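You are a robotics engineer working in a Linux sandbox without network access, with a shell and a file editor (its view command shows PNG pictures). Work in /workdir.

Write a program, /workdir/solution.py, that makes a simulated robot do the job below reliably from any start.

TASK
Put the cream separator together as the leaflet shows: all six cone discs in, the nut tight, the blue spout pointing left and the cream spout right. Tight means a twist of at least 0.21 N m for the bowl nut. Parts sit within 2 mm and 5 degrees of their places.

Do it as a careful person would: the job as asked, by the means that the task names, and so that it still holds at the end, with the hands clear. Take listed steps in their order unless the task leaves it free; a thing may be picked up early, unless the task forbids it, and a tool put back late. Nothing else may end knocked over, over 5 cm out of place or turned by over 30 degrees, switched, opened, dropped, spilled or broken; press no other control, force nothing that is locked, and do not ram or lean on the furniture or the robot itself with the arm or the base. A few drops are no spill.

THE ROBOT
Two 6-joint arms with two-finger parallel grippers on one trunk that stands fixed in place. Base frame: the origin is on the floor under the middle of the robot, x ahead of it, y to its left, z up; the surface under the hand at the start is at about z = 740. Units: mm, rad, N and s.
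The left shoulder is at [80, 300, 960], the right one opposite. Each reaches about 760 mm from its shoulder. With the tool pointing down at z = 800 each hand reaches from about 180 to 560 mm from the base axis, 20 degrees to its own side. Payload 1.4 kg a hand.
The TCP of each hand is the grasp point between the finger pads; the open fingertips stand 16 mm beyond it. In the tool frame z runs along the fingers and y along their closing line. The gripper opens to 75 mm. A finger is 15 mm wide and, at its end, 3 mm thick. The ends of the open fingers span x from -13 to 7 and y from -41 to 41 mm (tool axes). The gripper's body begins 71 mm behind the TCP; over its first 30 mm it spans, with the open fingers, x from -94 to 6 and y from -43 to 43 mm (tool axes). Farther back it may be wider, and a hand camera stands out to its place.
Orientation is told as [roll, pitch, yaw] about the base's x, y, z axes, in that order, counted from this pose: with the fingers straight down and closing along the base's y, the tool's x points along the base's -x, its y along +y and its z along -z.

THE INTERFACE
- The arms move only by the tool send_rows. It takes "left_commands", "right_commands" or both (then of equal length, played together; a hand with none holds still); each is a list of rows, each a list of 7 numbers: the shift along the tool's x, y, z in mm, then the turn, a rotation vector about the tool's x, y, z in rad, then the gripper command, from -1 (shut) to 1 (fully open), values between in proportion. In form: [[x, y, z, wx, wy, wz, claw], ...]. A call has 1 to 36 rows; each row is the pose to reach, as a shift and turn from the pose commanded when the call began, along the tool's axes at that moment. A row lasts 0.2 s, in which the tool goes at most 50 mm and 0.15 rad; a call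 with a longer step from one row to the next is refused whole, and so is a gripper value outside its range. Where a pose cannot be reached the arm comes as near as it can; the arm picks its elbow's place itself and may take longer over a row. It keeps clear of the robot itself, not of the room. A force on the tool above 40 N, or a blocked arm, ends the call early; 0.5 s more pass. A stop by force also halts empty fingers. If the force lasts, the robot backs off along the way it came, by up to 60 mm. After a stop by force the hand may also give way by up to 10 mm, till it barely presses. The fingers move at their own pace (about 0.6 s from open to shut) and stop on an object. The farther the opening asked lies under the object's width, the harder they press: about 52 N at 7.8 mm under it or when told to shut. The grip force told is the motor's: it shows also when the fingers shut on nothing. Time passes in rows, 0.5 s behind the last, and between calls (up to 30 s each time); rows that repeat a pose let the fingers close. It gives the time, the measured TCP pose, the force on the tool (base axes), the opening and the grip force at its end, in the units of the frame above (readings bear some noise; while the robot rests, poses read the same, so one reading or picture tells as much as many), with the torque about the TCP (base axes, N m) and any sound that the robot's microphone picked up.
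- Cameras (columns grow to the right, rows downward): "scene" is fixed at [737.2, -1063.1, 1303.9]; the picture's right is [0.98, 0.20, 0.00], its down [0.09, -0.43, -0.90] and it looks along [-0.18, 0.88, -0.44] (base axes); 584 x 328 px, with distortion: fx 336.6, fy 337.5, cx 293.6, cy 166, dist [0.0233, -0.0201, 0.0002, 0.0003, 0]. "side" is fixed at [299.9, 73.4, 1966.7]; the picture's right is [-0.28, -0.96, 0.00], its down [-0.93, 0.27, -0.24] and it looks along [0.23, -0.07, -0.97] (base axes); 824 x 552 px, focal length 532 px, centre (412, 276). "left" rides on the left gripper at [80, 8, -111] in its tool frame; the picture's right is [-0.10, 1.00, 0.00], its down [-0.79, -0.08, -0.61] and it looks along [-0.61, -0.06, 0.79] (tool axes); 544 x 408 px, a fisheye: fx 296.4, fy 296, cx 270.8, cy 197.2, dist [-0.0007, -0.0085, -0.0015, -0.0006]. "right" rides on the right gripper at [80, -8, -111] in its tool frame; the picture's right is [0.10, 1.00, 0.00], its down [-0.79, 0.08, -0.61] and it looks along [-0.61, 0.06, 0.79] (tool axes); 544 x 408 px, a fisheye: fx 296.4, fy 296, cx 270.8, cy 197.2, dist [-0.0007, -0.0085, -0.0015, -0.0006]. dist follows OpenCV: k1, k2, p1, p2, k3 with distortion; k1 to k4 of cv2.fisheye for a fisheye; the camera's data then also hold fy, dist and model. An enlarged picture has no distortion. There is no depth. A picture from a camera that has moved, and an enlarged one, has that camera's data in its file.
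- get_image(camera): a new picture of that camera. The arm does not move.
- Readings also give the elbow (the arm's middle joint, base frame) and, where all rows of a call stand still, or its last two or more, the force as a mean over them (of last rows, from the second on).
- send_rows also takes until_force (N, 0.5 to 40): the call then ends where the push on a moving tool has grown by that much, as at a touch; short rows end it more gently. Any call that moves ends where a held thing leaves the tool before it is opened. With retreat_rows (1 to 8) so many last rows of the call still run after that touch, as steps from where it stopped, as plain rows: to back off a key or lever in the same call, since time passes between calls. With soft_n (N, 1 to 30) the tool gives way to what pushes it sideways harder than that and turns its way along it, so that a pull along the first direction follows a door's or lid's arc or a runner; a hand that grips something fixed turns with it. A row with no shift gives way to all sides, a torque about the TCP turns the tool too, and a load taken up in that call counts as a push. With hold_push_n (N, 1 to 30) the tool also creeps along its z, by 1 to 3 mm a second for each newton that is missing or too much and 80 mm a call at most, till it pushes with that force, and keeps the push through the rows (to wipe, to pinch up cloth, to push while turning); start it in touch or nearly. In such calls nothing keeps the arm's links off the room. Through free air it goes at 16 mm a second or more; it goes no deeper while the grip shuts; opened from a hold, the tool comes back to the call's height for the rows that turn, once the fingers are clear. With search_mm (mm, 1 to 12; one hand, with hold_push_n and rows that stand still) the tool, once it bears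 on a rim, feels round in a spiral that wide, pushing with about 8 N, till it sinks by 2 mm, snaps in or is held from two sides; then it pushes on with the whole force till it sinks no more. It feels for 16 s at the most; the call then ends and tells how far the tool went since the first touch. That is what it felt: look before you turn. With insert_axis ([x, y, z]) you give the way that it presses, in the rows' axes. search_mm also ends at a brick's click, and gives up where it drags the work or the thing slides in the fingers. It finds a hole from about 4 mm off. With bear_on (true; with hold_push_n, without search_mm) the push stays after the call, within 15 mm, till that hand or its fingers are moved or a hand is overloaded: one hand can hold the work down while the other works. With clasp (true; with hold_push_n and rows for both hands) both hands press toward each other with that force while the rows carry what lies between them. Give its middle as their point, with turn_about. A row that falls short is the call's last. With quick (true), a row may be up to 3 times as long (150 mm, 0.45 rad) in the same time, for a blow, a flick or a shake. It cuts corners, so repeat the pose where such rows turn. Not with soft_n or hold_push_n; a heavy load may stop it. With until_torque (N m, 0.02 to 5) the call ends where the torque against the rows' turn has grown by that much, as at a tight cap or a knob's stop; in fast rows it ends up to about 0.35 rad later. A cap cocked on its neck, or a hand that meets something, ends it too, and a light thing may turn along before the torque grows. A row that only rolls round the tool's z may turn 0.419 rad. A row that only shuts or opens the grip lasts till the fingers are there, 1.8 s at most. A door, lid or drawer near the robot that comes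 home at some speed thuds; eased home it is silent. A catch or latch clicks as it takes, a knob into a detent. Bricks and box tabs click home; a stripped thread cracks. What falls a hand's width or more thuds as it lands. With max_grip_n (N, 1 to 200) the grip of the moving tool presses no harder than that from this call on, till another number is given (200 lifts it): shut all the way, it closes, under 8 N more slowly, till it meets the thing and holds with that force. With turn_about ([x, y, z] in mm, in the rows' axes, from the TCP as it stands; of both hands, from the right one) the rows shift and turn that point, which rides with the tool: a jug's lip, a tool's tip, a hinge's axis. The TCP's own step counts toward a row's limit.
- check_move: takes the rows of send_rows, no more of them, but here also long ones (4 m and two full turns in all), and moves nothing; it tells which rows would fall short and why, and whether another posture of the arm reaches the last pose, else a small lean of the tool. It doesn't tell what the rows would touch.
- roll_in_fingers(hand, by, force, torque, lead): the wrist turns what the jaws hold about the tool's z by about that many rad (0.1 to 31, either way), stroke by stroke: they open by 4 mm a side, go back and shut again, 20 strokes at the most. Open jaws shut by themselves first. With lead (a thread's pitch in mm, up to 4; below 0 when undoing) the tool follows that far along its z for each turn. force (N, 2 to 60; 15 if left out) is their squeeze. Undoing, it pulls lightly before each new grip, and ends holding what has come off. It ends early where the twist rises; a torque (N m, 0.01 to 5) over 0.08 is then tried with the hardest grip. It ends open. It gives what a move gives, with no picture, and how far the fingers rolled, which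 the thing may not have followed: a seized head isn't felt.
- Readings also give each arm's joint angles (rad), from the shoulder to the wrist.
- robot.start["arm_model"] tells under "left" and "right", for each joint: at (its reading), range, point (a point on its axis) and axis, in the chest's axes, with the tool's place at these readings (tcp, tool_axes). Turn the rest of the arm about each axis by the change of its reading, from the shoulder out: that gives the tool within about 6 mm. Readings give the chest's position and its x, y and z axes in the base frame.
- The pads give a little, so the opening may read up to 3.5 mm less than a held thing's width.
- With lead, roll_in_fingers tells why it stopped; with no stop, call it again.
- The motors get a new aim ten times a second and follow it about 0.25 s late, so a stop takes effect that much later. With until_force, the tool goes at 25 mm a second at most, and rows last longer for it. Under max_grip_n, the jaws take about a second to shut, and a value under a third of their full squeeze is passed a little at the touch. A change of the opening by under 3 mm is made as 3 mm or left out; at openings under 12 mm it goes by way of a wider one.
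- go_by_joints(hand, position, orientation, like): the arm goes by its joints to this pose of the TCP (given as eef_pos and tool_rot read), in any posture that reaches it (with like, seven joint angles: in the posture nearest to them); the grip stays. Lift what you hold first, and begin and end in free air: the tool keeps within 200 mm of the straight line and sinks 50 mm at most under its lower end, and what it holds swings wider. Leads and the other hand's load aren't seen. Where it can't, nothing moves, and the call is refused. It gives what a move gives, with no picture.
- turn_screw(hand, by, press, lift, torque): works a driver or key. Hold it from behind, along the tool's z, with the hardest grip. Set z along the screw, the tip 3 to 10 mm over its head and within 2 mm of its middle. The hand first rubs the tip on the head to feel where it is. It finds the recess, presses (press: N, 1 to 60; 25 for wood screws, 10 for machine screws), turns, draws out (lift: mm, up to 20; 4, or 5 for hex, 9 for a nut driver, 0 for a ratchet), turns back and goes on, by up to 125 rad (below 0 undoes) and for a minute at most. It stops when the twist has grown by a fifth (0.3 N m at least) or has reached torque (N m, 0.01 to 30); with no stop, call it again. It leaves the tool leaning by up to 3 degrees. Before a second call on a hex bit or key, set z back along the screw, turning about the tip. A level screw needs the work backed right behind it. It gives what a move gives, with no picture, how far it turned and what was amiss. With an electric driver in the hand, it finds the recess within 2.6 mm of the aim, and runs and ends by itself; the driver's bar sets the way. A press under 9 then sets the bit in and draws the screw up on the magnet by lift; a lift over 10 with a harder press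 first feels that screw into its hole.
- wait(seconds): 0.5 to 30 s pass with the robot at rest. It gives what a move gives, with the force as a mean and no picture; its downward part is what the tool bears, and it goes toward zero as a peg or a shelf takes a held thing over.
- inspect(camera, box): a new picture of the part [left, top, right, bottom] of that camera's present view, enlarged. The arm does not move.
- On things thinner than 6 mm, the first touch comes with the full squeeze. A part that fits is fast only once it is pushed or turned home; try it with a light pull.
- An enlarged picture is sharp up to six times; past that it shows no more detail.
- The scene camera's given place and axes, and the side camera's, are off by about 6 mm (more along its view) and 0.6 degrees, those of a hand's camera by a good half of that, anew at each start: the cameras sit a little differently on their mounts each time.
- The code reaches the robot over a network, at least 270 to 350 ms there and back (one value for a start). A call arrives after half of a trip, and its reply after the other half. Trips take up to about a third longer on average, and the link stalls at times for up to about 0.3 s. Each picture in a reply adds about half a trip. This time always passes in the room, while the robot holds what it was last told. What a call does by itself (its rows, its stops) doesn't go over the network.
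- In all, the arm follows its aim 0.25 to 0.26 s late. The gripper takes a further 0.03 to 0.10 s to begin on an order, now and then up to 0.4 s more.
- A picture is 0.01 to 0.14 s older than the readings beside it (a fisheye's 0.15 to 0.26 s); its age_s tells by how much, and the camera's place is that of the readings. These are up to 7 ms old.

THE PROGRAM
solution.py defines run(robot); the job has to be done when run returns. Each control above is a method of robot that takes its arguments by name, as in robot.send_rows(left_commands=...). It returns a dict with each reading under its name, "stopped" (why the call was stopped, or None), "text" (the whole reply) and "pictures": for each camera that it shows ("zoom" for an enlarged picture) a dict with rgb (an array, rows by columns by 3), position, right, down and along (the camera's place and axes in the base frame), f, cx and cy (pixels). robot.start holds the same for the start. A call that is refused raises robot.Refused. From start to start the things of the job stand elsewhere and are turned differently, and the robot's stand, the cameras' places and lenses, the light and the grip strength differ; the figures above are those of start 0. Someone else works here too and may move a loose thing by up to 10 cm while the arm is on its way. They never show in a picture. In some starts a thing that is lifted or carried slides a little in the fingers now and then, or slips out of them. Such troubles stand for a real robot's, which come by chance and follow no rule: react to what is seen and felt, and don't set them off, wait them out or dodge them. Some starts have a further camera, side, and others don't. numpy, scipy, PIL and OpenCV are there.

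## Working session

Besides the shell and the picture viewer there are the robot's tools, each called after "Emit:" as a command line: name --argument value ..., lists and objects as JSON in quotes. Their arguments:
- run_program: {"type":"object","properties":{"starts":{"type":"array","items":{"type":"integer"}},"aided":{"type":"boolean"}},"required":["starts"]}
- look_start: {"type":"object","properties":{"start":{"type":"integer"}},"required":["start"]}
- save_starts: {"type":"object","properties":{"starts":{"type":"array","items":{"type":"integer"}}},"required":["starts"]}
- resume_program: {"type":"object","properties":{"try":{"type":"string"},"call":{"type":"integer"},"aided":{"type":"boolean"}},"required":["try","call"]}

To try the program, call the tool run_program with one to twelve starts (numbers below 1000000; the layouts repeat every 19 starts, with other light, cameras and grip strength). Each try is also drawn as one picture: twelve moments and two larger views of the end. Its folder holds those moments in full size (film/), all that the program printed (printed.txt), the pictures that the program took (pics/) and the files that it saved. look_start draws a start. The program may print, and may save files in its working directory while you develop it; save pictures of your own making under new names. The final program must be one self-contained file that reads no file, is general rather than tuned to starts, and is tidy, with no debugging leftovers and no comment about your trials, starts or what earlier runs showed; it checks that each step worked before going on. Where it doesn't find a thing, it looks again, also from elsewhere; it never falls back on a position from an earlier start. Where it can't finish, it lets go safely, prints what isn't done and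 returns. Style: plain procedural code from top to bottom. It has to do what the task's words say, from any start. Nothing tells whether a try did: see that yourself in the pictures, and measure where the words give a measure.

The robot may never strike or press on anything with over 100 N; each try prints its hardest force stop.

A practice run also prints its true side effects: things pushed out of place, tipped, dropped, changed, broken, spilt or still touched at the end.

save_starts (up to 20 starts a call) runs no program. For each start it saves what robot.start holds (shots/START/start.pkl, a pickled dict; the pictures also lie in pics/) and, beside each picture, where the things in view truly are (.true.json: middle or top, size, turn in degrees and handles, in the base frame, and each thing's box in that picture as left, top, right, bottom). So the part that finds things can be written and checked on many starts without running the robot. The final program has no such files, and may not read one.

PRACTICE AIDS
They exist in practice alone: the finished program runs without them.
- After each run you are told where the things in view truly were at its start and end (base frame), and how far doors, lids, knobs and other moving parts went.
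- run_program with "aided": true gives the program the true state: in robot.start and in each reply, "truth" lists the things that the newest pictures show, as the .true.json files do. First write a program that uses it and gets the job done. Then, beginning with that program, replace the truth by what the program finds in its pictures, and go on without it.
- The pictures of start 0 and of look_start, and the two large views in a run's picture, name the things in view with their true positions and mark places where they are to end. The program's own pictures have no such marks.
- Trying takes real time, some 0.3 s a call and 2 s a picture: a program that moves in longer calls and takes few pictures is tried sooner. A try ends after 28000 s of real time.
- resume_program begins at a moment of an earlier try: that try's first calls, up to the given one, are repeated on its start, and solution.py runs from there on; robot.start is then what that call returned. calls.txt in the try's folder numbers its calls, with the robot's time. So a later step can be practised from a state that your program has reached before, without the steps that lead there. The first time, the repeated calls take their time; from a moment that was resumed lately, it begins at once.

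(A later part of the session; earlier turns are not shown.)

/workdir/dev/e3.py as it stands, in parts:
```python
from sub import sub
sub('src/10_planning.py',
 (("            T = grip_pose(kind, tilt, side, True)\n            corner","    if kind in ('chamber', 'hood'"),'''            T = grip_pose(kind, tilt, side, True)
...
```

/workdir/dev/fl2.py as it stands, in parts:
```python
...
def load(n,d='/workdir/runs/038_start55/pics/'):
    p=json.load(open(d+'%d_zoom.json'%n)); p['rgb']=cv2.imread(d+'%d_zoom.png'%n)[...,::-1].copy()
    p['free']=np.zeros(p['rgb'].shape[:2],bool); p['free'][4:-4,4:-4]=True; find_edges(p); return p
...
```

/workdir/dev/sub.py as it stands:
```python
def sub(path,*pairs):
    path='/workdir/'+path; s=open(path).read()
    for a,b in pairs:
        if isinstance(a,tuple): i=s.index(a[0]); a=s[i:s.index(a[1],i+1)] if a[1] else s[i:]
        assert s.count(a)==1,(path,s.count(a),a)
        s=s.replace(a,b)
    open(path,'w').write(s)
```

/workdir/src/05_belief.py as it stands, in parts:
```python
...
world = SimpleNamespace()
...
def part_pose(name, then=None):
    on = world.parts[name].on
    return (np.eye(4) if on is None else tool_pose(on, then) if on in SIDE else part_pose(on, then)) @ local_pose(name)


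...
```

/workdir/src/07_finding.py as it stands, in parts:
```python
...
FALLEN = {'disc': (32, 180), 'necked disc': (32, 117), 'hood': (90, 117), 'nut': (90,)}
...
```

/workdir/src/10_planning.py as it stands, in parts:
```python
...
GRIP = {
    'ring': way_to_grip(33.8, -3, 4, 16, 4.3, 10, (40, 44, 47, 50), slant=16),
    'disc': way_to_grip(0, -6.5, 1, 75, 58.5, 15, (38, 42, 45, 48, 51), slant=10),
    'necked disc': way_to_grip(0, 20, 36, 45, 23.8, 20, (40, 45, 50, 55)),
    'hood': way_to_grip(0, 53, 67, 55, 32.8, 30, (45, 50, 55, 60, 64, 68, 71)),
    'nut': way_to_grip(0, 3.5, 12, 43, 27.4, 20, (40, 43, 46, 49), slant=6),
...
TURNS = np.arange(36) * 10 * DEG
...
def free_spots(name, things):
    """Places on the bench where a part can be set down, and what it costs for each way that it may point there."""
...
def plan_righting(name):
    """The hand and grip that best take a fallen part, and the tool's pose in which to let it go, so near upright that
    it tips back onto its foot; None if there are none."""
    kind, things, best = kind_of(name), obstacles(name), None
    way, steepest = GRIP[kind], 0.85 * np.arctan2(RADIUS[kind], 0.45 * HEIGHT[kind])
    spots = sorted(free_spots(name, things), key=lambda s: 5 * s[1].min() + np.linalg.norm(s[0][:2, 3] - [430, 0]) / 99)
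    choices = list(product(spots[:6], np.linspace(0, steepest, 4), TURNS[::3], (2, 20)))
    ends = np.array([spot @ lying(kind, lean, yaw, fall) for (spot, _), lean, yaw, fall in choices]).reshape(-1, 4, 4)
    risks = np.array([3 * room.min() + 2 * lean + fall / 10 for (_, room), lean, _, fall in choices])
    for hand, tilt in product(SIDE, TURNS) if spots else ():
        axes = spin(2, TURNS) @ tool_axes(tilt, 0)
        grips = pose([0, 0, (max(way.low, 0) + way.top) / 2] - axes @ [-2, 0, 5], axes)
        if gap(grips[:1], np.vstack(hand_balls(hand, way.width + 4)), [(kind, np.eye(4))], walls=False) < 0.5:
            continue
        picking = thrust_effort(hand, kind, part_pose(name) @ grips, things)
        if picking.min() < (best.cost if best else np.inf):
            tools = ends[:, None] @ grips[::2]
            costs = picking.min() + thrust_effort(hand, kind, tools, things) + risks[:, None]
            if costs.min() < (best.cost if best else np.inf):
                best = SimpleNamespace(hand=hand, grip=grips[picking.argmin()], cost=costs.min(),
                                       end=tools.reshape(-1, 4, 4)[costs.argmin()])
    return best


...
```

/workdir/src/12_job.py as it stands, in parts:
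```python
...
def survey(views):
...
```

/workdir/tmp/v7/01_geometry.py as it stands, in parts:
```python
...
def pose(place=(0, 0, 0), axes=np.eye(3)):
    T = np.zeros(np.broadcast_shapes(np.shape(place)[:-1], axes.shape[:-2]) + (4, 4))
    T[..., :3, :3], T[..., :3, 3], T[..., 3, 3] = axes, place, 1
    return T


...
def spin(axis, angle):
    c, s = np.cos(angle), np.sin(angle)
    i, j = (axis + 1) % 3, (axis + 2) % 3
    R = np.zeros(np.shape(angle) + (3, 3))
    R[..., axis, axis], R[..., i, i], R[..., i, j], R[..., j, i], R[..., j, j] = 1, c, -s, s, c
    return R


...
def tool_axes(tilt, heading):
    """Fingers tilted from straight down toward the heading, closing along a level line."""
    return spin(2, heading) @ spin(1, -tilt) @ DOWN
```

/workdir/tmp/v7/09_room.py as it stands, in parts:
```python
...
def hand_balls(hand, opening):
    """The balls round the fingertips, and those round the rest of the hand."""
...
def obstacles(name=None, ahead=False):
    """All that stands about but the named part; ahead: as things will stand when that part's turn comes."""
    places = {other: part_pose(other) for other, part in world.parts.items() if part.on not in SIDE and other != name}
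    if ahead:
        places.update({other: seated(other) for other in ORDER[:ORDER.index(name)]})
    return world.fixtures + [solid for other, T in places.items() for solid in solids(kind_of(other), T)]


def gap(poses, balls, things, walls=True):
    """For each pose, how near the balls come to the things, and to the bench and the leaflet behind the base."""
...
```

```bash
cd /workdir && cat src/07_finding.py src/12_job.py; cat dev/fal4.py dev/drop.py dev/mk.sh
```

```text
# ---------------------------------------------------------------- finding the parts

GRID_STEP, TILE = 5.0, 20
GRID = np.stack(np.meshgrid(np.arange(300, 900, GRID_STEP), np.arange(-800, 700, GRID_STEP), indexing='ij'), -1)
BOARD_TOP, PEG_REST = TABLE + 8, TABLE + 20
ON_BOARD = ['necked disc', 'ring', *DISCS]
BY_SIZE = ['can', 'cream spout', 'milk spout', 'chamber', 'hood', 'float', *ON_BOARD, 'nut']

# Brightness, redness and blueness against the bench's wood, as logarithms.
STEEL, BRASS = (-0.18, -0.09, 0.09), (-0.43, 0.13, -0.54)
COLOUR = {'ring': (-0.7, 0.04, -0.04), 'necked disc': BRASS, 'nut': BRASS, 'milk spout': (-0.42, -0.31, 0.41),
          'cream spout': (0.21, -0.08, -0.02), 'float': (-0.03, 0.36, -0.67)}

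# The leans at which a fallen part may lie: against a peg, on its side, or upside down.
FALLEN = {'disc': (32, 180), 'necked disc': (32, 117), 'hood': (90, 117), 'nut': (90,)}


def ground_point(picture, pixel, height):
    """Where the line of sight through a pixel of a wide picture meets a level plane."""
    off = (np.array(pixel) - [picture['cx'], picture['cy']]) / picture['f']
    angle, eye = np.linalg.norm(off) + 1e-9, eye_pose(picture)
    sight = eye[:3, :3] @ np.r_[off * np.sin(angle) / angle, np.cos(angle)]
    return eye[:3, 3] + sight * (height - eye[2, 3]) / min(sight[2], -1e-3)


def unclaimed(picture):
    """The pixels that neither the hand nor a known part covers."""
    free = np.ones(picture['free'].shape, np.uint8)
    for name, part in world.parts.items():
        for shape, T in solids(part.kind, seen_pose(picture, name)):
            rings = [carry_points(T, circle(r, z, 16)) for r, z, _ in SECTION[shape]]
            if min(ring[:, 2].min() for ring in rings) > 5:
                for pair in zip(rings, rings[1:]):
                    outline = np.clip(project(picture, np.vstack(pair)), -5000, 5000).round().astype(np.int32)
                    cv2.fillConvexPoly(free, cv2.convexHull(outline), 0)
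    return picture['free'] & (cv2.erode(free, np.ones((7, 7), np.uint8)) > 0)


def outline_scores(picture, free, T, edges, offsets):
    """For a body at T, shifted by each of the offsets: how well its edges show, and the share of them in view."""
    back = inverse(eye_pose(picture))
    points, directions = carry_points(back @ T, edges[0]), edges[1] @ (back @ T)[:3, :3].T
    along = project(picture, points + 0.05 * directions) - project(picture, points)
    direction = np.round(np.arctan2(-along[:, 0], along[:, 1]) * BINS / np.pi).astype(np.int32) % BINS
    x, y = np.moveaxis(pixels_of(picture, (points + (offsets @ back[:3, :3].T)[:, None]).astype(np.float32)), -1, 0)
    nearness = min(1, 450 / np.linalg.norm(carry_points(back, T[:3, 3]))) ** 2
    shown, weights = free[y, x], nearness * edges[2] / (edges[2].sum() + 2)
    return np.array([(edge_level(picture, 2)[1][direction, y + 1, x + 1] * shown) @ weights, shown @ weights])


def scan(pictures, kind, rest, wanted):
    """How well the outline of a part in its resting pose shows in the pictures, for each wanted place on the bench."""
    total = np.zeros((2, *GRID.shape[:2]))
    offsets = np.pad((GRID[:TILE, :TILE] - GRID[:TILE, :TILE].mean((0, 1))).reshape(-1, 2), ((0, 0), (0, 1)))
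    for picture in pictures:
        eye, free, found = eye_pose(picture), unclaimed(picture), np.zeros_like(total)
        for i, j in np.ndindex(len(GRID) // TILE, GRID.shape[1] // TILE):
            rows, columns = slice(i * TILE, (i + 1) * TILE), slice(j * TILE, (j + 1) * TILE)
            T = shifted(rest, [*GRID[rows, columns].mean((0, 1)), 0])
            middle = carry_points(inverse(eye), T[:3, 3])
            distance = np.linalg.norm(middle)
            if wanted[rows, columns].any() and middle[2] > 0.4 * distance and distance < 850:
                edges = turned_edges(kind, carry_points(inverse(T), eye[:3, 3]), 7 * distance / picture['f'])
                found[:, rows, columns] = outline_scores(picture, free, T, edges, offsets).reshape(2, TILE, TILE)
        total += found + [cv2.dilate(layer, np.ones((3, 3))) for layer in found]
    return wanted * total[0] / (total[1] + 0.8)


def has_its_colour(pictures, name):
    bench = np.insert(GRID[20:90:4, 40:260:4].reshape(-1, 2), 2, TABLE, 1)
    colours = np.array([colour_of(picture, name) - main_colour(picture, carry_points(inverse(eye_pose(picture)), bench))
                        for picture in pictures])
    colours = colours[np.isfinite(colours[:, 0])]
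    return len(colours) > 0 and (np.abs(np.median(colours, 0) - COLOUR.get(name, STEEL)) < [0.85, 0.2, 0.3]).all()


def apart(kind, places, name=None):
    """Whether a part of this kind at these places would stand apart from the other known parts."""
    return np.all([np.linalg.norm(places - part_pose(other)[:2, 3], axis=-1) > RADIUS[kind] + RADIUS[part.kind] - 25
                   for other, part in world.parts.items() if other != name], 0)


def fits_in(pictures, name):
    """Learns a part's pose from the pictures, the nearest first, and gives their fits in rising order."""
    place = part_pose(name)[:3, 3]
    nearest = sorted(pictures, key=lambda picture: np.linalg.norm(eye_pose(picture)[:3, 3] - place))
    return sorted(observe(picture, name) for picture in nearest)


def borne_out(pictures, name, least=0.56):
    """Whether a part shows clearly at its believed place; if not, it is forgotten and nothing is learnt."""
    kept = world.mean.copy(), world.cov.copy()
    fits = fits_in(pictures, name)
    if fits[-1] > least and fits[-2] > least - 0.1 and apart(kind_of(name), part_pose(name)[:2, 3], name):
        return True
    world.mean, world.cov = kept
    del world.parts[name]
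    return False


def find_base(pictures):
    """Looks for the separator's red base."""
    patches = []
    for picture in pictures:
        red, green, blue = np.moveaxis(cv2.blur(picture['rgb'], (3, 3)) + 3.0, -1, 0)
        mask = picture['free'] & (red > 1.9 * green) & (blue > 0.62 * green)
        _, _, sizes, middles = cv2.connectedComponentsWithStats(mask.astype(np.uint8))
        for size, middle in zip(sizes[1:, 4], middles[1:]):
            place = ground_point(picture, middle, TABLE + 45)
            if size > 250 and 350 < place[0] < 900 and abs(place[1]) < 500:
                patches.append((size, *place[:2]))
    places = np.array(sorted(patches, reverse=True)).reshape(-1, 3)[:, 1:]
    for place in [np.median(places[:5], 0), *places[:4]] if len(places) else []:
        believe('base', None, pose([*place, TABLE]), spread_of(30, 0.5, 0.2))
        if borne_out(pictures, 'base'):
            return True
    return False


def heights_of(name):
    return (PEG_REST, TABLE, BOARD_TOP) if name in ON_BOARD else (TABLE, BOARD_TOP)


def find_parts(pictures, names, least):
    """Looks all over the bench for these parts, which are of one kind."""
    kind, names = kind_of(names[0]), list(names)
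    for height in heights_of(names[0]):
        scores = scan(pictures, kind, pose([0, 0, height]), apart(kind, GRID))
        for _ in range(len(names) + 5):
            best = np.unravel_index(np.argmax(scores), scores.shape)
            if scores[best] < 0.08:
                break
            scores[np.linalg.norm(GRID - GRID[best], axis=2) < 0.5 * RADIUS[kind] + 10] = 0
            name, T = names[0], pose([*GRID[best], height])
            believe(name, None, T, spread_of(4, 0.5, 0.3))
            if not has_its_colour(pictures, name):
                del world.parts[name]
                continue
            if name in POINTING:
                world.tube_seen.discard(name)
                turn_spout(name, sum(tube_votes(picture, name) for picture in pictures))
            if borne_out(pictures, name, least):
                names.pop(0)
                if not names:
                    return


def find_missing(pictures):
    """Looks for all parts whose place isn't known, first for those that show most clearly."""
    for least in (0.66, 0.56):
        for kind in dict.fromkeys(map(kind_of, BY_SIZE)):
            names = [name for name in BY_SIZE if kind_of(name) == kind and name not in world.parts]
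            if names:
                find_parts(pictures, names, least)


def lying(kind, lean, yaw, height):
    """The pose of a part that leans by that much toward the yaw and has its lowest point at the height."""
    r, z, _ = SECTION[kind].T
    return pose([0, 0, height + np.max(r * np.sin(lean) - z * np.cos(lean))], spin(2, yaw) @ spin(1, lean))


def has_fallen(T):
    return lean_of(T) > 15 * DEG


def find_fallen(pictures, name):
    """Looks near where a part left the fingers for the pose, upright or not, in which it shows best."""
    kind, kept, trials = kind_of(name), (world.mean.copy(), world.cov.copy()), []
    rests = np.array([pose([0, 0, height]) for height in heights_of(name)]
                     + [lying(kind, lean * DEG, yaw, height) for lean in FALLEN[kind] for height in (TABLE, BOARD_TOP)
                        for yaw in (TURNS[::2] if lean < 180 else [0])])
    wanted = apart(kind, GRID) & (np.linalg.norm(GRID - world.left_at[name], axis=2) < 200)
    scores = np.array([scan(pictures, kind, rest, wanted) for rest in rests])

    def suppose(T):
        world.mean, world.cov = kept[0].copy(), kept[1].copy()
        believe(name, None, T, spread_of(4, 2, 5, 7) if has_fallen(T) else spread_of(4, 0.5, 0.3))

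    for _ in range(10):
        k, i, j = np.unravel_index(np.argmax(scores), scores.shape)
        T, alike = shifted(rests[k], [*GRID[i, j], 0]), rests[:, :3, 2] @ rests[k, :3, 2] > np.cos(25 * DEG)
        scores[alike] *= np.linalg.norm(GRID - GRID[i, j], axis=2) > 20
        suppose(T)
        trials.append((np.sum(np.power(fits_in(pictures, name), 4)) if has_its_colour(pictures, name) else 0, T))
    suppose(max(trials, key=lambda trial: trial[0])[1])
    borne_out(pictures, name, 0.66)


# ---------------------------------------------------------------- the job

# Where a hand goes to look over the bench: x, y toward its own side, z, tilt and heading toward its own side.
FIRST_VIEWS = [(350, 330, 1030, 12, 15), (340, 230, 1030, 18, -35), (360, 300, 1020, 36, -12)]
OTHER_VIEWS = [(430, 380, 1050, 25, 25), (440, 180, 1080, 30, -30), (300, 150, 1000, 8, -40)]

# The share of the allowed miss that passes at the first attempt; later steps may still add to it.
GOOD_ENOUGH = {'float': 0.6, 'can': 0.8}


def lookout(hand, x, y, z, tilt, heading):
    return pose([x, y * SIDE[hand], z], tool_axes(tilt * DEG, heading * DEG * SIDE[hand]))


def survey(views):
    pictures = []
    for hand in SIDE:
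        park(OTHER[hand])
        for view in views:
            travel(hand, lookout(hand, *view), 75)
            pictures.append(mask_hand(take_picture(hand)))
    return pictures


def close_views(place):
    pictures = []
    for hand in SIDE:
        park(OTHER[hand])
        travel(hand, view_of(hand, np.r_[place, TABLE + 40]), 75)
        pictures.append(mask_hand(take_picture(hand)))
    return pictures


def first_look():
    """Finds how the cameras sit, the base and the parts; False if the base shows from nowhere."""
    pictures = []
    for hand, arm in world.arms.items():
        pictures.append(dict(world.robot.start['pictures'][hand], hand=hand, stance=stance(), opening=arm.opening))
        observe_fingers(pictures[-1])
        anchor(hand)
    for views in (FIRST_VIEWS, OTHER_VIEWS):
        for hand in SIDE:
            for view in views:
                move(hand, lookout(hand, *view))
                pictures.append(take_picture(hand))
            observe_fingers(pictures[-len(views)])
            move(hand, parking(hand))
        pictures = [mask_hand(picture) for picture in pictures]
        if find_base(pictures):
            break
    else:
        return False
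    find_missing(pictures)
    note_fixtures()
    discs = sorted((world.parts[name] for name in DISCS if name in world.parts), key=lambda part: part.T[0, 3])
    for name, part in zip(DISCS, discs):
        world.parts[name], world.slots[name] = part, part.slot
    return True


def find_again(name):
    """Looks over the bench anew, where any part may have been moved, and at last for this part on the base."""
    for views in (FIRST_VIEWS, OTHER_VIEWS):
        pictures = survey(views)
        known = {other: part_pose(other) for other, part in world.parts.items() if part.on is None and other != 'base'}
        for other in known:
            loosen(other, spread_of(2, 0, 0, 2))
            borne_out(pictures, other)
        if name in world.left_at and kind_of(name) in FALLEN:
            find_fallen(pictures + close_views(world.left_at[name]), name)
        find_missing(pictures)
        for other in known.keys() - world.parts.keys():
            believe(other, None, known[other], spread_of(3, 0.5, 0.3, 2))
        if name in world.parts:
            return True
    park('left')
    travel('right', view_of('right', seated(name)[:3, 3]))
    check_seat('right', name, seated(name))
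    return name in world.parts


def make_ready(name):
    """Finds a part, and shifts it on the bench till a hand can take it straight to the base; gives that step."""
    for _ in range(12):
        if name not in world.parts and not find_again(name) or miss(name) < 0.45:
            return None
        if name in world.left_at and kind_of(name) in FALLEN and has_fallen(part_pose(name)):
            set_upright(name)
            continue
        if name in POINTING and world.parts[name].on is None:
            find_tube(name)
        step = plan(name)
        if step is None:
            if world.parts[name].on == 'base' or not draw_near(name):
                return None
        elif step.spot is None:
            return step
        elif take(step.hand, name, step.grip):
            set_down(step.hand, name, step.spot)
    return None


def install(name):
    """Gets one part into its place, and sets it anew if it is near the limits of what is allowed."""
    for attempt in range(7):
        step = make_ready(name)
        if step and take(step.hand, name, step.grip) and set_on(step.hand, name):
            check_seat(step.hand, name, part_pose(name))
        if not step or miss(name) < min(1, GOOD_ENOUGH.get(name, 0.45) + 0.07 * attempt):
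            break
    return np.isfinite(miss(name)) and (name != 'nut' or tighten())


def run(robot):
    start_belief(robot)
    left_to_do = list(ORDER)
    try:
        found = first_look()
        while found and left_to_do and install(left_to_do[0]):
            if left_to_do.pop(0) == 'nut':
                # The last parts are brought within reach before the spouts' tubes stand in the way.
                for name in ('chamber', 'float', 'can'):
                    make_ready(name)
    except Exception as trouble:
        print('Cannot go on:', repr(trouble))
    for hand in SIDE:
        if held_by(hand):
            put_aside(hand, held_by(hand))
        if 'base' in world.parts:
            park(hand)
    amiss = [name for name in ORDER if name in left_to_do or miss(name) > 1]
    print('Not done: ' + ', '.join(amiss) if amiss else 'The separator is put together.')
import glob,sys,time,pickle
exec(''.join(open(f).read() for f in sorted(glob.glob('/workdir/src/[0-9]*.py'))))
np.set_printoptions(suppress=True,precision=0,linewidth=170)
d,pics,tr=pickle.load(open('/workdir/runs/057_start4/survey.pkl','rb')); vars(world).update(d)
def show(n,T):
    believe(n,None,T,spread_of(1,1,1)); t=time.time(); s=plan_righting(n)
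    if s is None: print(n,T[:3,3],'lean %.0f az %.0f'%(lean_of(T)/DEG,np.arctan2(T[1,2],T[0,2])/DEG),'NONE','%.0f s'%(time.time()-t))
    else:
        E=s.end@inverse(s.grip)
        print(n,T[:3,3],'lean %.0f az %4.0f'%(lean_of(T)/DEG,np.arctan2(T[1,2],T[0,2])/DEG),s.hand[0],'cost %.1f'%s.cost,'pick',joints_for(s.hand,T@s.grip)[0]/DEG,'end',joints_for(s.hand,s.end)[0]/DEG,E[:3,3],'lean %.0f'%(lean_of(E)/DEG),'%.0f s'%(time.time()-t))
    del world.parts[n]
if sys.argv[1]=='a':
    for az in range(0,360,45): show('hood',shifted(lying('hood',117*DEG,az*DEG,TABLE),[450,-100,0]))
    for az in range(0,360,90): show('hood',shifted(lying('hood',117*DEG,az*DEG,TABLE),[590,-330,0]))
    for az in range(0,180,60): show('nut',shifted(lying('nut',90*DEG,az*DEG,TABLE),[450,-100,0]))
else:
    for az in range(0,360,60): show('disc 1',shifted(lying('disc',32*DEG,az*DEG,BOARD_TOP),[416+5*np.cos(az*DEG),154+5*np.sin(az*DEG),0]))
    show('disc 1',shifted(lying('disc',180*DEG,0,BOARD_TOP),[460,105,0])); show('disc 1',shifted(lying('disc',180*DEG,0,TABLE),[460,-105,0]))
    for az in range(0,360,90): show('necked disc',shifted(lying('necked disc',117*DEG,az*DEG,TABLE),[450,-60,0]))
    for az in range(0,360,120): show('necked disc',shifted(lying('necked disc',32*DEG,az*DEG,BOARD_TOP),[494,56,0]))
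DBG.save=False; DBG.drop=None
_send0=send
def send(hand,aims,opening=None,**o):
    if DBG.drop is None: return _send0(hand,aims,opening,**o)
    arm=world.arms[hand]; k=min(DBG.drop,len(aims)-8); DBG.drop=None; aims=aims[:k+3]
    g=float(np.clip((arm.opening+7)/37.5-1,-1,1))
    rows=[[*map(float,T[:3,3]),*map(float,turn_vector(T[:3,:3])),arm.grip if i<k-1 else g] for i,T in enumerate(inverse(arm.aim)@T for T in aims)]
    r=note(world.robot.send_rows(**{hand+'_commands':rows})); arm.aim,arm.moved,arm.grip=aims[-1],True,g
    DBG.at=(tool_pose(hand)[:3,3],k); r['stopped']='dropped'; return r
def run(robot):
    robot=Counted(robot); start_belief(robot); first_look(); dice=np.random.default_rng(int(abs(part_pose('can')[0,3])*1000))
    for name in ('disc 1','disc 2','necked disc','hood','nut','float'):
        if name not in world.parts: continue
        step=plan(name)
        if step is None or not take(step.hand,name,step.grip): continue
        hand=step.hand; turns=np.arange(96)*3.75*DEG
        costs=base_effort(hand,name,pose(axes=spin(2,turns))@inverse(local_pose(name)),obstacles(),spare=3)
        DBG.drop=int(dice.integers(6,15)); frm=part_pose(name)[:3,3]
        travel(hand,drawn_in(hand,over_base(hand,name,turns[costs.argmin()],WAY_DOWN[name].arrival)))
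        h=part_pose(name)[:3,3]; del world.parts[name]; set_grip(hand,75); park(hand)
        r=world.robot.get_image(camera='scene')
        for k,T,t in true_things(r.get('truth',[])):
            if k==kind_of(name) and (k!='disc' or abs(t['centre'][2]-769)>1.5): print(name,'from',frm.round(),'at',h.round(),'row',DBG.at[1],'->',t['centre'],'tilt',t['tilt'])
    checkpoint('dropped')
    pics=survey(FIRST_VIEWS); tr=world.robot.get_image(camera='scene')['truth']
    d={k:v for k,v in vars(world).items() if k!='robot'}
    pickle.dump((d,[{k:v for k,v in p.items() if k not in('soft','thin','direction','levels','free','noise')} for p in pics],tr),open('survey.pkl','wb'))
#!/bin/bash
cd /workdir
cat src/[0-9]*.py dev/dbg.py "$@" > solution.py
```

```bash
cd /workdir && cat > dev/fal5.py <<'EOF'
import glob,sys,time,pickle
exec(''.join(open(f).read() for f in sorted(glob.glob('/workdir/src/[0-9]*.py'))))
np.set_printoptions(suppress=True,precision=0,linewidth=190)
d,pics,tr=pickle.load(open('/workdir/runs/057_start4/survey.pkl','rb')); vars(world).update(d)
for n in world.parts: print(n,part_pose(n)[:3,3],end='; ')
print()
for kind in FALLEN:
    way=GRIP[kind]; out=[]
    for tilt in TURNS:
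        axes = spin(2, TURNS) @ tool_axes(tilt, 0)
        grips = pose([0, 0, (max(way.low, 0) + way.top) / 2] - axes @ [-2, 0, 5], axes)
        out.append(float(gap(grips[:1], np.vstack(hand_balls('left', way.width + 4)), [(kind, np.eye(4))], walls=False)[0]))
    print(kind,np.round(out,1).tolist())
    name='disc 1' if kind=='disc' else kind
    sp=free_spots(name,obstacles(name)); print(len(sp),[tuple(s[0][:2,3].astype(int).tolist()) for s in sorted(sp, key=lambda s: 5 * s[1].min() + np.linalg.norm(s[0][:2, 3] - [430, 0]) / 99)[:8]])
EOF
python dev/fal5.py
```

```text
base [ 595. -101.  741.]; can [ 802. -490.  740.]; cream spout [ 426. -250.  739.]; chamber [ 700. -210.  740.]; ring [436. 329. 760.]; disc 3 [425. 241. 760.]; disc 4 [504. 143. 760.]; disc 5 [515. 231. 760.]; disc 6 [525. 318. 761.]; milk spout [658. 184. 739.]; 
disc [1.3, 1.3, 1.3, 1.3, 1.1, 1.1, 1.0, 0.9, 0.9, 0.9, 0.9, 0.9, 0.9, 0.9, 1.0, 1.0, 1.0, 1.1, 1.1, 1.0, 1.0, 1.0, 0.9, 0.9, 0.9, 0.9, 0.9, 0.9, 1.0, 1.0, 1.1, 1.1, 1.3, 1.3, 1.3, 1.5]
245 [(400, -80), (420, -80), (440, -80), (420, -60), (440, -60), (400, -60), (420, -100), (400, -100)]
necked disc [-0.4, -1.4, -1.4, -0.9, -0.9, -0.9, -1.4, -1.4, -0.3, 0.4, -0.5, -1.5, -2.6, -5.0, -5.5, -3.3, -5.5, -4.9, -4.0, -4.2, -4.9, -6.0, -3.6, -4.2, -6.0, -2.0, -4.0, -4.2, -2.7, -1.6, -0.1, 0.4, 0.1, -0.9, -0.9, -0.9]
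236 [(400, -80), (420, -80), (440, -80), (420, -60), (440, -60), (400, -60), (420, -100), (400, -100)]
hood [0.1, -0.0, -0.9, -1.4, -1.4, -1.4, -0.9, -0.0, 0.8, 1.1, 0.7, 0.3, -1.3, -4.2, -8.1, -8.4, -10.9, -10.3, -10.4, -10.9, -10.4, -8.4, -10.4, -10.4, -7.9, -6.6, -6.0, -3.3, -1.3, 0.2, 0.8, 1.1, 0.8, -0.0, -0.0, -0.0]
192 [(420, -80), (400, -80), (440, -80), (420, -100), (400, -100), (420, -60), (440, -60), (440, -100)]
nut [0.4, 0.4, 0.4, 0.4, 0.4, 0.4, 0.4, 0.4, 0.4, 0.4, 0.4, 0.4, 0.4, 0.4, 0.4, 0.4, 0.4, 0.4, 0.4, 0.4, 0.3, 0.3, 0.3, 0.3, 0.4, 0.4, 0.4, 0.4, 0.4, 0.4, 0.4, 0.4, 0.4, 0.4, 0.4, 0.4]
349 [(420, -80), (440, -60), (420, -60), (400, -80), (440, -80), (400, -60), (460, -60), (420, -100)]
```

```bash
cd /workdir && cat > /tmp/e.py <<'EOF'
from sub import sub
sub('src/10_planning.py',("[(kind, np.eye(4))], walls=False) < 0.5:","[(kind, np.eye(4))], walls=False) < -2:"))
EOF
cd dev && PYTHONPATH=. python /tmp/e.py; cd .. && sed -i 's/\[450,-100,0\]/[450,-60,0]/g' dev/fal4.py && (python dev/fal4.py a > /tmp/a.txt & python dev/fal4.py b > /tmp/b.txt; wait; cat /tmp/a.txt /tmp/b.txt)
```

```text
hood [450. -60. 785.] lean 117 az 0 NONE 0 s
hood [450. -60. 785.] lean 117 az   45 l cost 17.4 pick [-33.  64.  56.  50.  -1. -81.] end [-62.  50. 103. -39. -59. -20.] [ 400. -100.  783.] lean 42 0 s
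hood [450. -60. 785.] lean 117 az   90 l cost 5.2 pick [-29.  48.  97.   8.  40.  54.] end [-68.  63.  76.  28. -58.  96.] [ 400. -100.  750.] lean 14 1 s
hood [450. -60. 785.] lean 117 az  135 r cost 2.9 pick [50. 57. 75. 54. 47. 97.] end [ 53.  47. 108.  27.  58. -84.] [ 400. -100.  750.] lean 14 1 s
hood [450. -60. 785.] lean 117 az  180 r cost 2.9 pick [ 45.  34. 128. -16.  32.  35.] end [ 53.  47. 108.  27.  58. -84.] [ 400. -100.  750.] lean 14 1 s
hood [450. -60. 785.] lean 117 az -135 r cost 2.9 pick [ 26.  31. 136. -31. -13. -13.] end [ 53.  47. 108.  27.  58. -84.] [ 400. -100.  750.] lean 14 1 s
hood [450. -60. 785.] lean 117 az  -90 r cost 3.1 pick [ 17.  44.  98.  27. -34. -69.] end [  56.   50.  112.   10.   66. -101.] [400. -80. 750.] lean 14 1 s
hood [450. -60. 785.] lean 117 az -45 NONE 0 s
hood [ 590. -330.  785.] lean 117 az 0 NONE 0 s
hood [ 590. -330.  785.] lean 117 az   90 r cost 5.7 pick [ 10.  68.  52.  54.   9. -85.] end [ 40.  32. 140. -52.  38.  18.] [ 400. -100.  765.] lean 42 0 s
hood [ 590. -330.  785.] lean 117 az  180 r cost 2.9 pick [ -3.  40. 119. -23.  -1.  -2.] end [ 53.  47. 108.  27.  58. -84.] [ 400. -100.  750.] lean 14 1 s
hood [ 590. -330.  785.] lean 117 az  -90 r cost 5.7 pick [-15.  73.  43.  60.  -7.  79.] end [ 40.  32. 140. -52.  38.  18.] [ 400. -100.  765.] lean 42 0 s
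nut [450. -60. 755.] lean 90 az    0 l cost 7.6 pick [-44.  65.  54.  45. -13. -40.] end [-56.  51.  93.   1. -39. -41.] [420. -80. 755.] lean 60 1 s
nut [450. -60. 755.] lean 90 az   60 l cost 5.1 pick [-32.  73.  46.  61.  20. -89.] end [-56.  49.  93.   4. -39. -42.] [420. -80. 765.] lean 20 1 s
nut [450. -60. 755.] lean 90 az  120 r cost 5.0 pick [28. 56. 73. 53.  1. 87.] end [ 47.  59.  77.  55.  30. -72.] [420. -80. 755.] lean 60 2 s
disc 1 [421. 154. 764.] lean 32 az    0 l cost 3.8 pick [-19.  58.  70.  63.   4. -16.] end [-37.  62.  66.  48.  23. -95.] [400. -80. 762.] lean 42 3 s
disc 1 [418. 158. 764.] lean 32 az   60 l cost 3.8 pick [ -8.  49.  91.  48.  20. -64.] end [-34.  64.  68.  45.  33. -92.] [400. -80. 762.] lean 42 5 s
disc 1 [414. 158. 764.] lean 32 az  120 l cost 3.8 pick [-29.  60.  70.  66.  -9.  32.] end [-56.  64.  57.  58.  -7.  97.] [400. -80. 762.] lean 42 3 s
disc 1 [411. 154. 764.] lean 32 az  180 l cost 3.8 pick [-19.  63.  64.  70.   6. -15.] end [-56.  64.  57.  58.  -7.  97.] [400. -80. 762.] lean 42 3 s
disc 1 [414. 150. 764.] lean 32 az -120 l cost 3.8 pick [-39.  43. 103.  37. -21.  83.] end [-34.  64.  68.  45.  33. -92.] [400. -80. 762.] lean 42 5 s
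disc 1 [418. 150. 764.] lean 32 az  -60 l cost 3.8 pick [-29.  56.  75.  59.  -6.  33.] end [-37.  62.  66.  48.  23. -95.] [400. -80. 762.] lean 42 3 s
disc 1 [460. 105. 766.] lean 180 az 0 NONE 1 s
disc 1 [ 460. -105.  758.] lean 180 az 0 NONE 1 s
necked disc [450. -60. 768.] lean 117 az 0 NONE 0 s
necked disc [450. -60. 768.] lean 117 az   90 l cost 8.1 pick [-43.  72.  40.  63.   6.  49.] end [-65.  78.  50.  59. -57.  83.] [400. -80. 766.] lean 52 0 s
necked disc [450. -60. 768.] lean 117 az  180 r cost 6.0 pick [32. 53. 78. 45.  5. 32.] end [  54.   50.  112.   10.   58. -102.] [400. -80. 766.] lean 52 0 s
necked disc [450. -60. 768.] lean 117 az  -90 r cost 4.4 pick [ 18.  48.  95.  34. -15. 109.] end [ 40.  30. 127. -15.  29.  30.] [400. -80. 766.] lean 52 0 s
necked disc [494.  56. 764.] lean 32 az    0 l cost 1.4 pick [-31.  60.  57.  51. -15. -35.] end [-59.  47.  97.   3. -40. -44.] [400. -80. 742.] lean 0 4 s
necked disc [494.  56. 764.] lean 32 az  120 l cost 1.3 pick [-31.  52.  73.  43.   4.  40.] end [-38.  61.  66.  50.  20. -96.] [400. -80. 742.] lean 0 9 s
necked disc [494.  56. 764.] lean 32 az -120 r cost 1.4 pick [ 37.  55.  71.  27. -11. -20.] end [30. 51. 79. 52.  1. 30.] [400. -80. 742.] lean 0 15 s
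```

```bash
cd /workdir && cat dev/dbg.py dev/full.py dev/rc.py | cut -c1-260
```

```text
# ---- development aids (never part of the final program)
import pickle, time, functools
NAME={'sealing ring':'ring','cone disc':'disc','bowl hood':'hood','bowl nut':'nut','float chamber':'chamber','milk can':'can'}
DBG=SimpleNamespace(n=0,save=True,quiet=False,moves=False,log=[],calls=0,last=None,lines=[],depth=0,echo=False,clock=0,truth=False)
np.set_printoptions(suppress=True,precision=1,linewidth=170)
def say(*a):
    line=' '.join(str(x) for x in a); DBG.lines.append('[%d] '%DBG.calls+'  '*DBG.depth+line)
    if DBG.echo: print(DBG.lines[-1])
    else: open('trace.txt','a').write(DBG.lines[-1]+'\n')
def true_things(tr):
    out=[]
    for t in tr:
        k=NAME.get(t['name'],t['name'])
        if k not in SECTION: continue
        y=t['yaw']*DEG; c=np.array(t['centre'][:2])
        if k.endswith('spout'): c=c-37*np.array([np.cos(y),np.sin(y)])
        out.append([k,pose([*c,t['foot_top_z'][0]],spin(2,y)),t])
    return out
_match=match
def match(picture,expected,prior,edges_at):
    r=_match(picture,expected,prior,edges_at); DBG.match=(r[0],expected,edges_at); return r
_refine=refine
def refine(picture,T,expected,prior,edges_at):
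    r=_refine(picture,T,expected,prior,edges_at); DBG.match=(r[0],expected,edges_at); return r
_observe=observe_solid
def observe_solid(picture,name,shape,need):
    fit=_observe(picture,name,shape,need); T,E,edges_at=DBG.match
    if DBG.quiet: return fit
    DBG.n+=1; W=eye_pose(picture)@T
    say('see#%d'%DBG.n,picture['hand'][0],'z' if picture.get('model') is None else 'w',name+'-tube'*(shape=='tube'),'fit %.2f'%fit,'OK' if fit>=need else 'NO','at',W[:3,3],'axis',W[:2,2]/DEG,*(['yaw %.1f'%(yaw_of(W)/DEG)] if 'spout' in name else []),'inno',dif
    if DBG.save:
        im=(255*(picture['rgb']/255.)**0.7).astype(np.uint8)
        for u in drawn(picture,T,edges_at(T,5))[0]: cv2.circle(im,(int(u[0]*8),int(u[1]*8)),6,(0,255,0) if fit>=need else (255,0,0),-1,cv2.LINE_AA,3)
        im=np.ascontiguousarray(im[::-1,::-1]); cv2.putText(im,'%d %s %.2f'%(DBG.n,name,fit),(4,16),0,0.55,(255,255,0),1)
        cv2.imwrite('see_%03d.jpg'%DBG.n,im[...,::-1],[1,80])
    return fit
def tell(hand,what=''):
    a=world.arms[hand]; T=tool_pose(hand)
    say(what,hand[0],'tcp',T[:3,3],'open %.1f'%a.opening,'F',np.array(DBG.last[hand+'_ft_force']))
def truth_now(*kinds):
    r=world.robot.get_image(camera='side' if 'side' in world.robot.start['pictures'] else 'scene')
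    for k,T,t in true_things(r.get('truth',[])):
        if k in kinds: say('TRUE',k,T[:3,3],'top',t['foot_top_z'][1],'tilt',t['tilt'],'yaw',t['yaw'])
def snap(tag,cam='scene',X=None,half=25):
    p=world.robot.start['pictures'][cam]; c=project(p,carry_points(inverse(camera_pose(p)),np.array(X,float)))
    im=world.robot.inspect(camera=cam,box=[int(c[0]-half),int(c[1]-half),int(c[0]+half),int(c[1]+half)])['pictures']['zoom']['rgb']
    cv2.imwrite('snap_%s.jpg'%tag,(255*(im/255.)**0.7).astype(np.uint8)[...,::-1])
def checkpoint(tag):
    d={k:v for k,v in vars(world).items() if k!='robot'}; d['_start']=world.robot.start; d['_calls']=DBG.calls
    d['_start']={k:v for k,v in d['_start'].items() if k!='pictures'}|{'pictures':{c:{k:v for k,v in p.items() if k!='rgb'} for c,p in d['_start']['pictures'].items()}}
    pickle.dump(d,open('world_%03d.pkl'%DBG.calls,'wb')); say('CHECKPOINT',tag)
class Counted:
    def __init__(s,robot,start=None): s.r=robot; s.start=start or robot.start; s.Refused=robot.Refused
    def __getattr__(s,k):
        f=getattr(s.r,k)
        def g(**kw):
            try: r=f(**kw)
            except s.Refused as e: say('REFUSED',k,e); raise
            DBG.calls+=1; DBG.last=r if 'left_ft_force' in r else DBG.last; DBG.clock=r.get('clock',DBG.clock)
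            if r.get('truth'): DBG.truth=r['truth']
            if r.get('stopped'): say('STOPPED',r['stopped'])
            if r.get('sound'): say('SOUND',r['sound'])
            if k=='wait': say('wait')
            return r
        return g
def restore(robot,path):
    d=pickle.load(open(path,'rb')); DBG.calls=d.pop('_calls'); st=d.pop('_start'); vars(world).update(d); world.robot=Counted(robot,st)
    if 'left_eef_pos' in robot.start: note(robot.start)
def short(x):
    if isinstance(x,SimpleNamespace): return '{'+' '.join('%s=%s'%(k,'%.0f'%(v/DEG) if k in('tilt','heading','slant') else short(v)) for k,v in vars(x).items())+'}'
    if isinstance(x,np.ndarray): return '<%s y%.0f>'%(x[:3,3].round(),yaw_of(x)/DEG) if x.shape==(4,4) else str(x) if x.size<8 else '..'
    if isinstance(x,(float,np.floating)): return '%.1f'%x
    if isinstance(x,(list,tuple)): return '('+','.join(short(v) for v in x[:4])+')'
    if isinstance(x,dict): return '..'
    return getattr(x,'__name__',None) or str(x)
def traced(name,quiet=False,after=None,before=None):
    if name not in globals(): return
    f=globals()[name]
    def g(*a,**k):
        if before: before(*a,**k)
        say('>',name,*map(short,a)); DBG.depth+=1; q=DBG.quiet; DBG.quiet=q or quiet
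        try: r=f(*a,**k)
        finally: DBG.depth-=1; DBG.quiet=q
        if r is not None: say('<',name,short(r))
        if after: after(r,*a,**k)
        return r
    globals()[name]=g
def watched(name,after):
    if name not in globals(): return
    f=globals()[name]
    def g(*a,**k):
        r=f(*a,**k); after(r,*a,**k); return r
    globals()[name]=g
# ---- tracing of the whole job
DBG.save=True
def _pl(r,name):
    if r is not None:
        G=upright(part_pose(name))@r.grip; say('PLAN',name,r.hand,'tilt %.0f head %.0f cost %.1f'%(np.arccos(-G[2,2])/DEG,np.arctan2(G[1,2],G[0,2])/DEG,r.cost),'spot',None if r.spot is None else short(r.spot),'slack %.0f'%joints_for(r.hand,G)[1])
    else: say('PLAN',name,'NONE')
watched('plan',_pl)
watched('set_grip',lambda r,h,o,f=200: o==0 and tell(h,'gripped'))
watched('lower',lambda r,h,n,y,z: tell(h,'lowered %s to %.0f is %.1f off %s lean %.1f'%(r,z,foot_of(n),part_pose(n)[:2,3]-on_axis(foot_of(n))[:2,3],lean_of(part_pose(n))/DEG)))
_follow=follow
def follow(hand,path,forces=None,opening=None,free=False,**o):
    r=_follow(hand,path,forces,opening,free,**o)
    if forces is not None: tell(hand,('stroke' if o else 'wiggled')+' %s'%r)
    return r
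def _si(r,h,n,T):
    say('SITS',n,'%.2f'%miss(n),*((local_pose(n)[:3,3],'lean %.1f yaw %.1f'%(lean_of(local_pose(n))/DEG,yaw_of(local_pose(n))/DEG)) if n in world.parts else ()))
    if DBG.truth: say('TRUTH',' | '.join('%s %s z%.0f t%s%s'%(k,T[:2,3],T[2,3],t['tilt'],' y%s'%t['yaw'] if 'spout' in k or k=='nut' else '') for k,T,t in true_things(DBG.truth) if np.linalg.norm(T[:2,3]-part_pose('base')[:2,3])<25 and (k==kind_of(n) or k in('
    if ORDER.index(n)>10: say('STACK',*[local_pose(o)[:2,3] for o in ORDER[10:] if o in world.parts and world.parts[o].on=='base'])
watched('check_seat',_si)
def _held(tag,n):
    T=inverse(part_pose('base'))@part_pose(n); say(tag,n,T[:3,3],'axis',T[:2,2]/DEG,*(['yaw %.1f'%(yaw_of(T)/DEG)] if n in POINTING else []))
watched('line_up',lambda r,h,n,*a:_held('lined',n))
_let_go=let_go
def let_go(h,n): _held('LETGO',n); _let_go(h,n)
watched('plan_drawing',lambda r,n,d:say('DRAW',n,short(r),*(() if r is None else ('tilt %.0f'%(np.arccos(-r.grip[2,2])/DEG),'from',part_pose(n)[:3,3]))))
def _ti(r):
    if DBG.truth: say('TRUTH',[t for t in DBG.truth if 'nut' in t['name']])
watched('tighten',_ti)
watched('ring_shows',lambda r,h:say('RING',r))
watched('dip',lambda r,h,T:_held('dip',held_by(h)))
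watched('poise',lambda r,h,n,*a:(_held('poised',n),say('opening',opening_for(n))))
watched('sink',lambda r,h,d:_held('sunk %.0f'%d,held_by(h)))
watched('turn_spout',lambda r,n,v:DBG.quiet or say('TURNED',n,v.argmax()*2,'%.2f %.2f'%(v.max(),v[0])))
def _ro(r,h,g,o):
    poses=np.array([T for a,b in zip([tool_pose(h)]+r,r) for T in between(a,b,15,0.1)]); n=held_by(h); balls=np.vstack(hand_balls(h,o)+((part_balls(kind_of(n),local_pose(n)),) if n else ()))
    g=gap(poses,balls,obstacles()); m=reach_margin(h,poses).min()
    if g.min()<10 or m<0: say('route',h[0],[tuple(T[:3,3].round().astype(int).tolist()) for T in r],'gap %.0f (ends %.0f %.0f) reach %.1f'%(g.min(),g[0],g[-1],m))
watched('route',_ro)
for n in ('take','set_on','set_down','tighten','find_again','draw_near','make_ready','put_aside','cup_near'): traced(n)
traced('first_look',quiet=True,after=lambda r:say('missing',[n for n in ORDER if n not in world.parts]))
traced('find_missing',quiet=True)
traced('install',before=lambda n:(checkpoint(n+' clock %.0f'%DBG.clock)))
_run=run
def run(robot):
    t0=time.strftime('%H:%M'); _run(Counted(robot)); say('END clock',DBG.clock); print('calls',DBG.calls,'clock',DBG.clock,'wall',t0,time.strftime('%H:%M'))
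_pin=pin
def pin(n,h):
    a=local_pose(n); _pin(n,h)
    if world.parts[n].on=='base' and ORDER.index(n)>9: say('PIN',n,a[:3,3]-[0,0,h],a[:2,2]/DEG,'>',local_pose(n)[:2,3])
traced('find_tube',after=lambda r,n:say('TUBE',world.tube_seen))
_run2=run
def run(robot):
    _run2(robot)
    import resource; say('PEAK',resource.getrusage(0).ru_maxrss//1024)
    say('FINAL',*['%s %s'%(o,local_pose(o)[:2,3]) for o in ORDER[10:] if o in world.parts and world.parts[o].on=='base'])
watched('gauge',lambda r,h,ns:say('gauge',*[x[0] for x in h],ns[-1],None if r is None else np.round(r,2).tolist()))
traced('centre')
_anchor=anchor
def anchor(h):
    a=world.arms[h]; before=a.read; _anchor(h); d=difference(a.read,before); say('ANCHOR',h,'moved',d[:3],d[3:]/DEG,'adrift',a.adrift)
import glob
def run(robot):
    at=np.array(robot.start['right_eef_pos']); best=None
    for f in glob.glob('/workdir/runs/052_start*/world_*.pkl'):
        w=pickle.load(open(f,'rb')); e=sum(np.abs(w['arms'][h].read[:3,3]-robot.start[h+'_eef_pos']).sum() for h in SIDE)
        if best is None or e<best[0]: best=(e,f)
    restore(robot,best[1]); say('RESTORED',best); DBG.save=False
    for name in ORDER:
        if miss(name)>1e3 and name not in ORDER[:10]: install(name)
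    for h in SIDE: park(h)
    for k in (1,2,3): say('END',STACK[k-1],gauge(['left'],['base',*STACK[:k]]),gauge(['right'],['base',*STACK[:k]]))
_gauge2=gauge
def gauge(h,ns):
    r=_gauge2(h,ns)
    if DBG.truth: say('   true',' | '.join('%s %s'%(k,T[:2,3].round(1)) for k,T,t in true_things(DBG.truth) if k in ORDER[10:]))
    return r
```

```bash
cd /workdir && cat src/05_belief.py; sed -n 1,245p src/06_seeing.py | grep -n "^def " 
```

```text
# ---------------------------------------------------------------- what is believed
# One Kalman filter holds all that is uncertain, six numbers to a slot: each arm's joint offsets, the seat of its
# shoulder and of its camera, its play at the last few pictures, and the pose of each part.

SLOTS, PLAY_SLOTS = 38, 8
SHOULDER_DROOP = -0.9 * DEG
DEAD_BAND = np.array([0.15, 0.38, 0.29, 0.28, 0.22, 0.21]) * DEG
world = SimpleNamespace()


def new_slot():
    world.used += 1
    return world.used - 1


def reset_slot(slot, spread, axes=np.eye(6)):
    span = slice(6 * slot, 6 * slot + 6)
    world.mean[slot] = 0
    world.cov[span] = world.cov[:, span] = 0
    world.cov[span, span] = axes @ np.diag(np.square(spread)) @ axes.T
    return slot


def spread_of(across, up, lean, yaw=0.0):
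    return [across, across, up, lean * DEG, lean * DEG, yaw * DEG]


def reset_lead(arm):
    """Each joint's aim lies ahead of it by its sag, and by its friction the way it moves."""
    arm.lead, arm.doubt = np.c_[np.zeros(6), DEAD_BAND], np.tile(np.diag([0.3 * DEG, 0.06 * DEG]) ** 2, (6, 1, 1))


def start_belief(robot):
    world.robot, world.used, world.parts, world.arms, world.tube_seen, world.fixtures = robot, 0, {}, {}, set(), []
    world.mean, world.cov = np.zeros((SLOTS, 6)), np.zeros((6 * SLOTS, 6 * SLOTS))
    world.aside, world.left_at = dict.fromkeys(ORDER, np.zeros(2)), {}
    world.slots = {name: new_slot() for name in ['base', *ORDER]}
    for hand in SIDE:
        world.arms[hand] = SimpleNamespace(
            offsets=reset_slot(new_slot(), np.array([0.7, 0.8, 0.8, 2.4, 1.6, 2.5]) * DEG),
            seat=reset_slot(new_slot(), spread_of(1.2, 1.2, 0.45)), lens=new_slot(),
            plays=[new_slot() for _ in range(PLAY_SLOTS)], moved=True, grip=1.0)
        reset_lead(world.arms[hand])
    note(robot.start)
    for hand, arm in world.arms.items():
        arm.aim, arm.mount = arm.read, inverse(arm.read) @ camera_pose(robot.start['pictures'][hand])
        arm.home, arm.home_joints = arm.read[:3, 3], arm.joints
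        arm.bias = arm.read[:3, :3] @ (CAMERA_ON_HAND * [1, SIDE[hand], 1] - arm.mount[:3, 3])
        arm.mount[:3, 3] = CAMERA_ON_HAND * [1, SIDE[hand], 1]
        reset_slot(arm.lens, [2, 2, 4.5, 0.3 * DEG, 0.3 * DEG, 0.3 * DEG], np.kron(np.eye(2), arm.mount[:3, :3]))
        world.mean[arm.seat] = np.r_[-arm.bias, 0, SHOULDER_DROOP, 0]


def note(reply):
    """Keeps the readings of a reply."""
    for hand, arm in world.arms.items():
        axes = Rotation.from_euler('xyz', reply[hand + '_tool_rot']).as_matrix() @ DOWN
        arm.read = pose(reply[hand + '_eef_pos'], axes)
        arm.joints = backward(shifted(arm.read, -shoulder(hand)))[0]
        arm.opening, arm.posture = reply[hand + '_grip_width'], reply[hand + '_joint angles']
    return reply


def stance():
    return {hand: (arm.joints, arm.plays[0]) for hand, arm in world.arms.items()}


def seat_pose(hand):
    """The shoulder's pose, such that the TCP read true at the start, where the arm was zeroed."""
    arm = world.arms[hand]
    seat = nudged(pose(arm.home), world.mean[arm.seat])
    return seat @ pose(-forward(arm.home_joints + world.mean[arm.offsets])[:3, 3])


def tool_pose(hand, then=None):
    """Where the tool truly is (or was, in an earlier stance)."""
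    arm, (joints, play) = world.arms[hand], (then or stance())[hand]
    return nudged(seat_pose(hand) @ forward(joints + world.mean[arm.offsets]), world.mean[play])


def joints_for(hand, T):
    """What the joints read when the tool is truly at T, and how far the arm could still stretch."""
    arm = world.arms[hand]
    joints, slack = backward(inverse(seat_pose(hand)) @ nudged(T, -world.mean[arm.plays[0]]), least=2.2)
    return joints - world.mean[arm.offsets], slack


def lens_pose(hand):
    arm = world.arms[hand]
    return nudged(arm.mount, world.mean[arm.lens])


def eye_pose(picture):
    return tool_pose(picture['hand'], picture['stance']) @ lens_pose(picture['hand'])


def believe(name, on, T, spread):
    """From now on the part is at T on the bench (None), in a hand or on the base."""
    axes = np.kron(np.eye(2), T[:3, :3] if on in SIDE else np.eye(3))
    slot = reset_slot(world.slots[name], spread, axes)
    world.parts[name] = SimpleNamespace(kind=kind_of(name), on=on, T=T, slot=slot)


def widen(slot, root):
    span = slice(6 * slot, 6 * slot + 6)
    world.cov[span, span] += root @ root.T


def loosen(name, spread):
    """Allows for a part having shifted that much since it was last seen."""
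    widen(world.parts[name].slot, np.kron(np.eye(2), world.parts[name].T[:3, :3]) * spread)


def slacken(name, shift, degrees):
    """Allows for a held part having slid that far in the fingers, and swung that far about them."""
    swing = np.vstack([np.cross(local_pose(name)[:3, 3], np.eye(3)), np.eye(3)]) * degrees * DEG
    widen(world.parts[name].slot, np.hstack([swing, shift * np.eye(6, 3)]))


def local_pose(name):
    part = world.parts[name]
    return nudged(part.T, world.mean[part.slot])


def part_pose(name, then=None):
    on = world.parts[name].on
    return (np.eye(4) if on is None else tool_pose(on, then) if on in SIDE else part_pose(on, then)) @ local_pose(name)


def slots_of(name, then):
    if name is None:
        return set()
    if name in SIDE:
        return {world.arms[name].offsets, world.arms[name].seat, then[name][1]}
    return {world.parts[name].slot} | slots_of(world.parts[name].on, then)


def linearise(predict, slots):
    """A predicted pose, its covariance with the whole state, and its own."""
    T, slope = predict(), np.zeros((6, 6 * SLOTS))
    for slot in slots:
        for k in range(6):
            world.mean[slot, k] += 1e-5
            slope[:, 6 * slot + k] = difference(predict(), T) / 1e-5
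            world.mean[slot, k] -= 1e-5
    shared = world.cov @ slope.T
    return T, shared, slope @ shared


def learn(shared, prior, change, information):
    """Takes in that a predicted pose is better off by `change`, known with that information."""
    gain = np.linalg.solve(prior, shared.T).T
    world.mean += (gain @ change).reshape(-1, 6)
    world.cov -= gain @ (prior - np.linalg.inv(np.linalg.inv(prior) + information)) @ gain.T


def pin(name, height):
    """Takes in that a part stands level at this height."""
    T, shared, prior = linearise(lambda: local_pose(name), [world.parts[name].slot])
    information = np.diag([0, 0, 0.25 ** -2, (0.25 * DEG) ** -2, (0.25 * DEG) ** -2, 0])
    error = difference(pose([*T[:2, 3], height], spin(2, yaw_of(T))), T)
    learn(shared, prior, np.linalg.solve(information + np.linalg.inv(prior), information @ error), information)


9:def take_picture(hand, box=None):
29:def mask_hand(picture, fingers=True):
51:def robust_step(slopes, offsets, weights, half, stiffness, strayed):
61:def refine(picture, T, expected, prior, edges_at):
76:def match(picture, expected, prior, edges_at):
88:def seen_pose(picture, name):
93:def blockers_of(name, picture):
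105:def pixels_of(picture, points):
111:def colours_at(picture, points):
118:def main_colour(picture, points):
123:def colour_of(picture, name):
131:def tube_votes(picture, name):
148:def turn_spout(name, votes):
155:def tells_turn(T):
162:def observe_solid(picture, name, shape, need):
180:def observe(picture, name, need=0.5):
197:def observe_fingers(picture):
208:def offset_in(picture, names):
232:def zoom_box(hand, names, margin=12):
```

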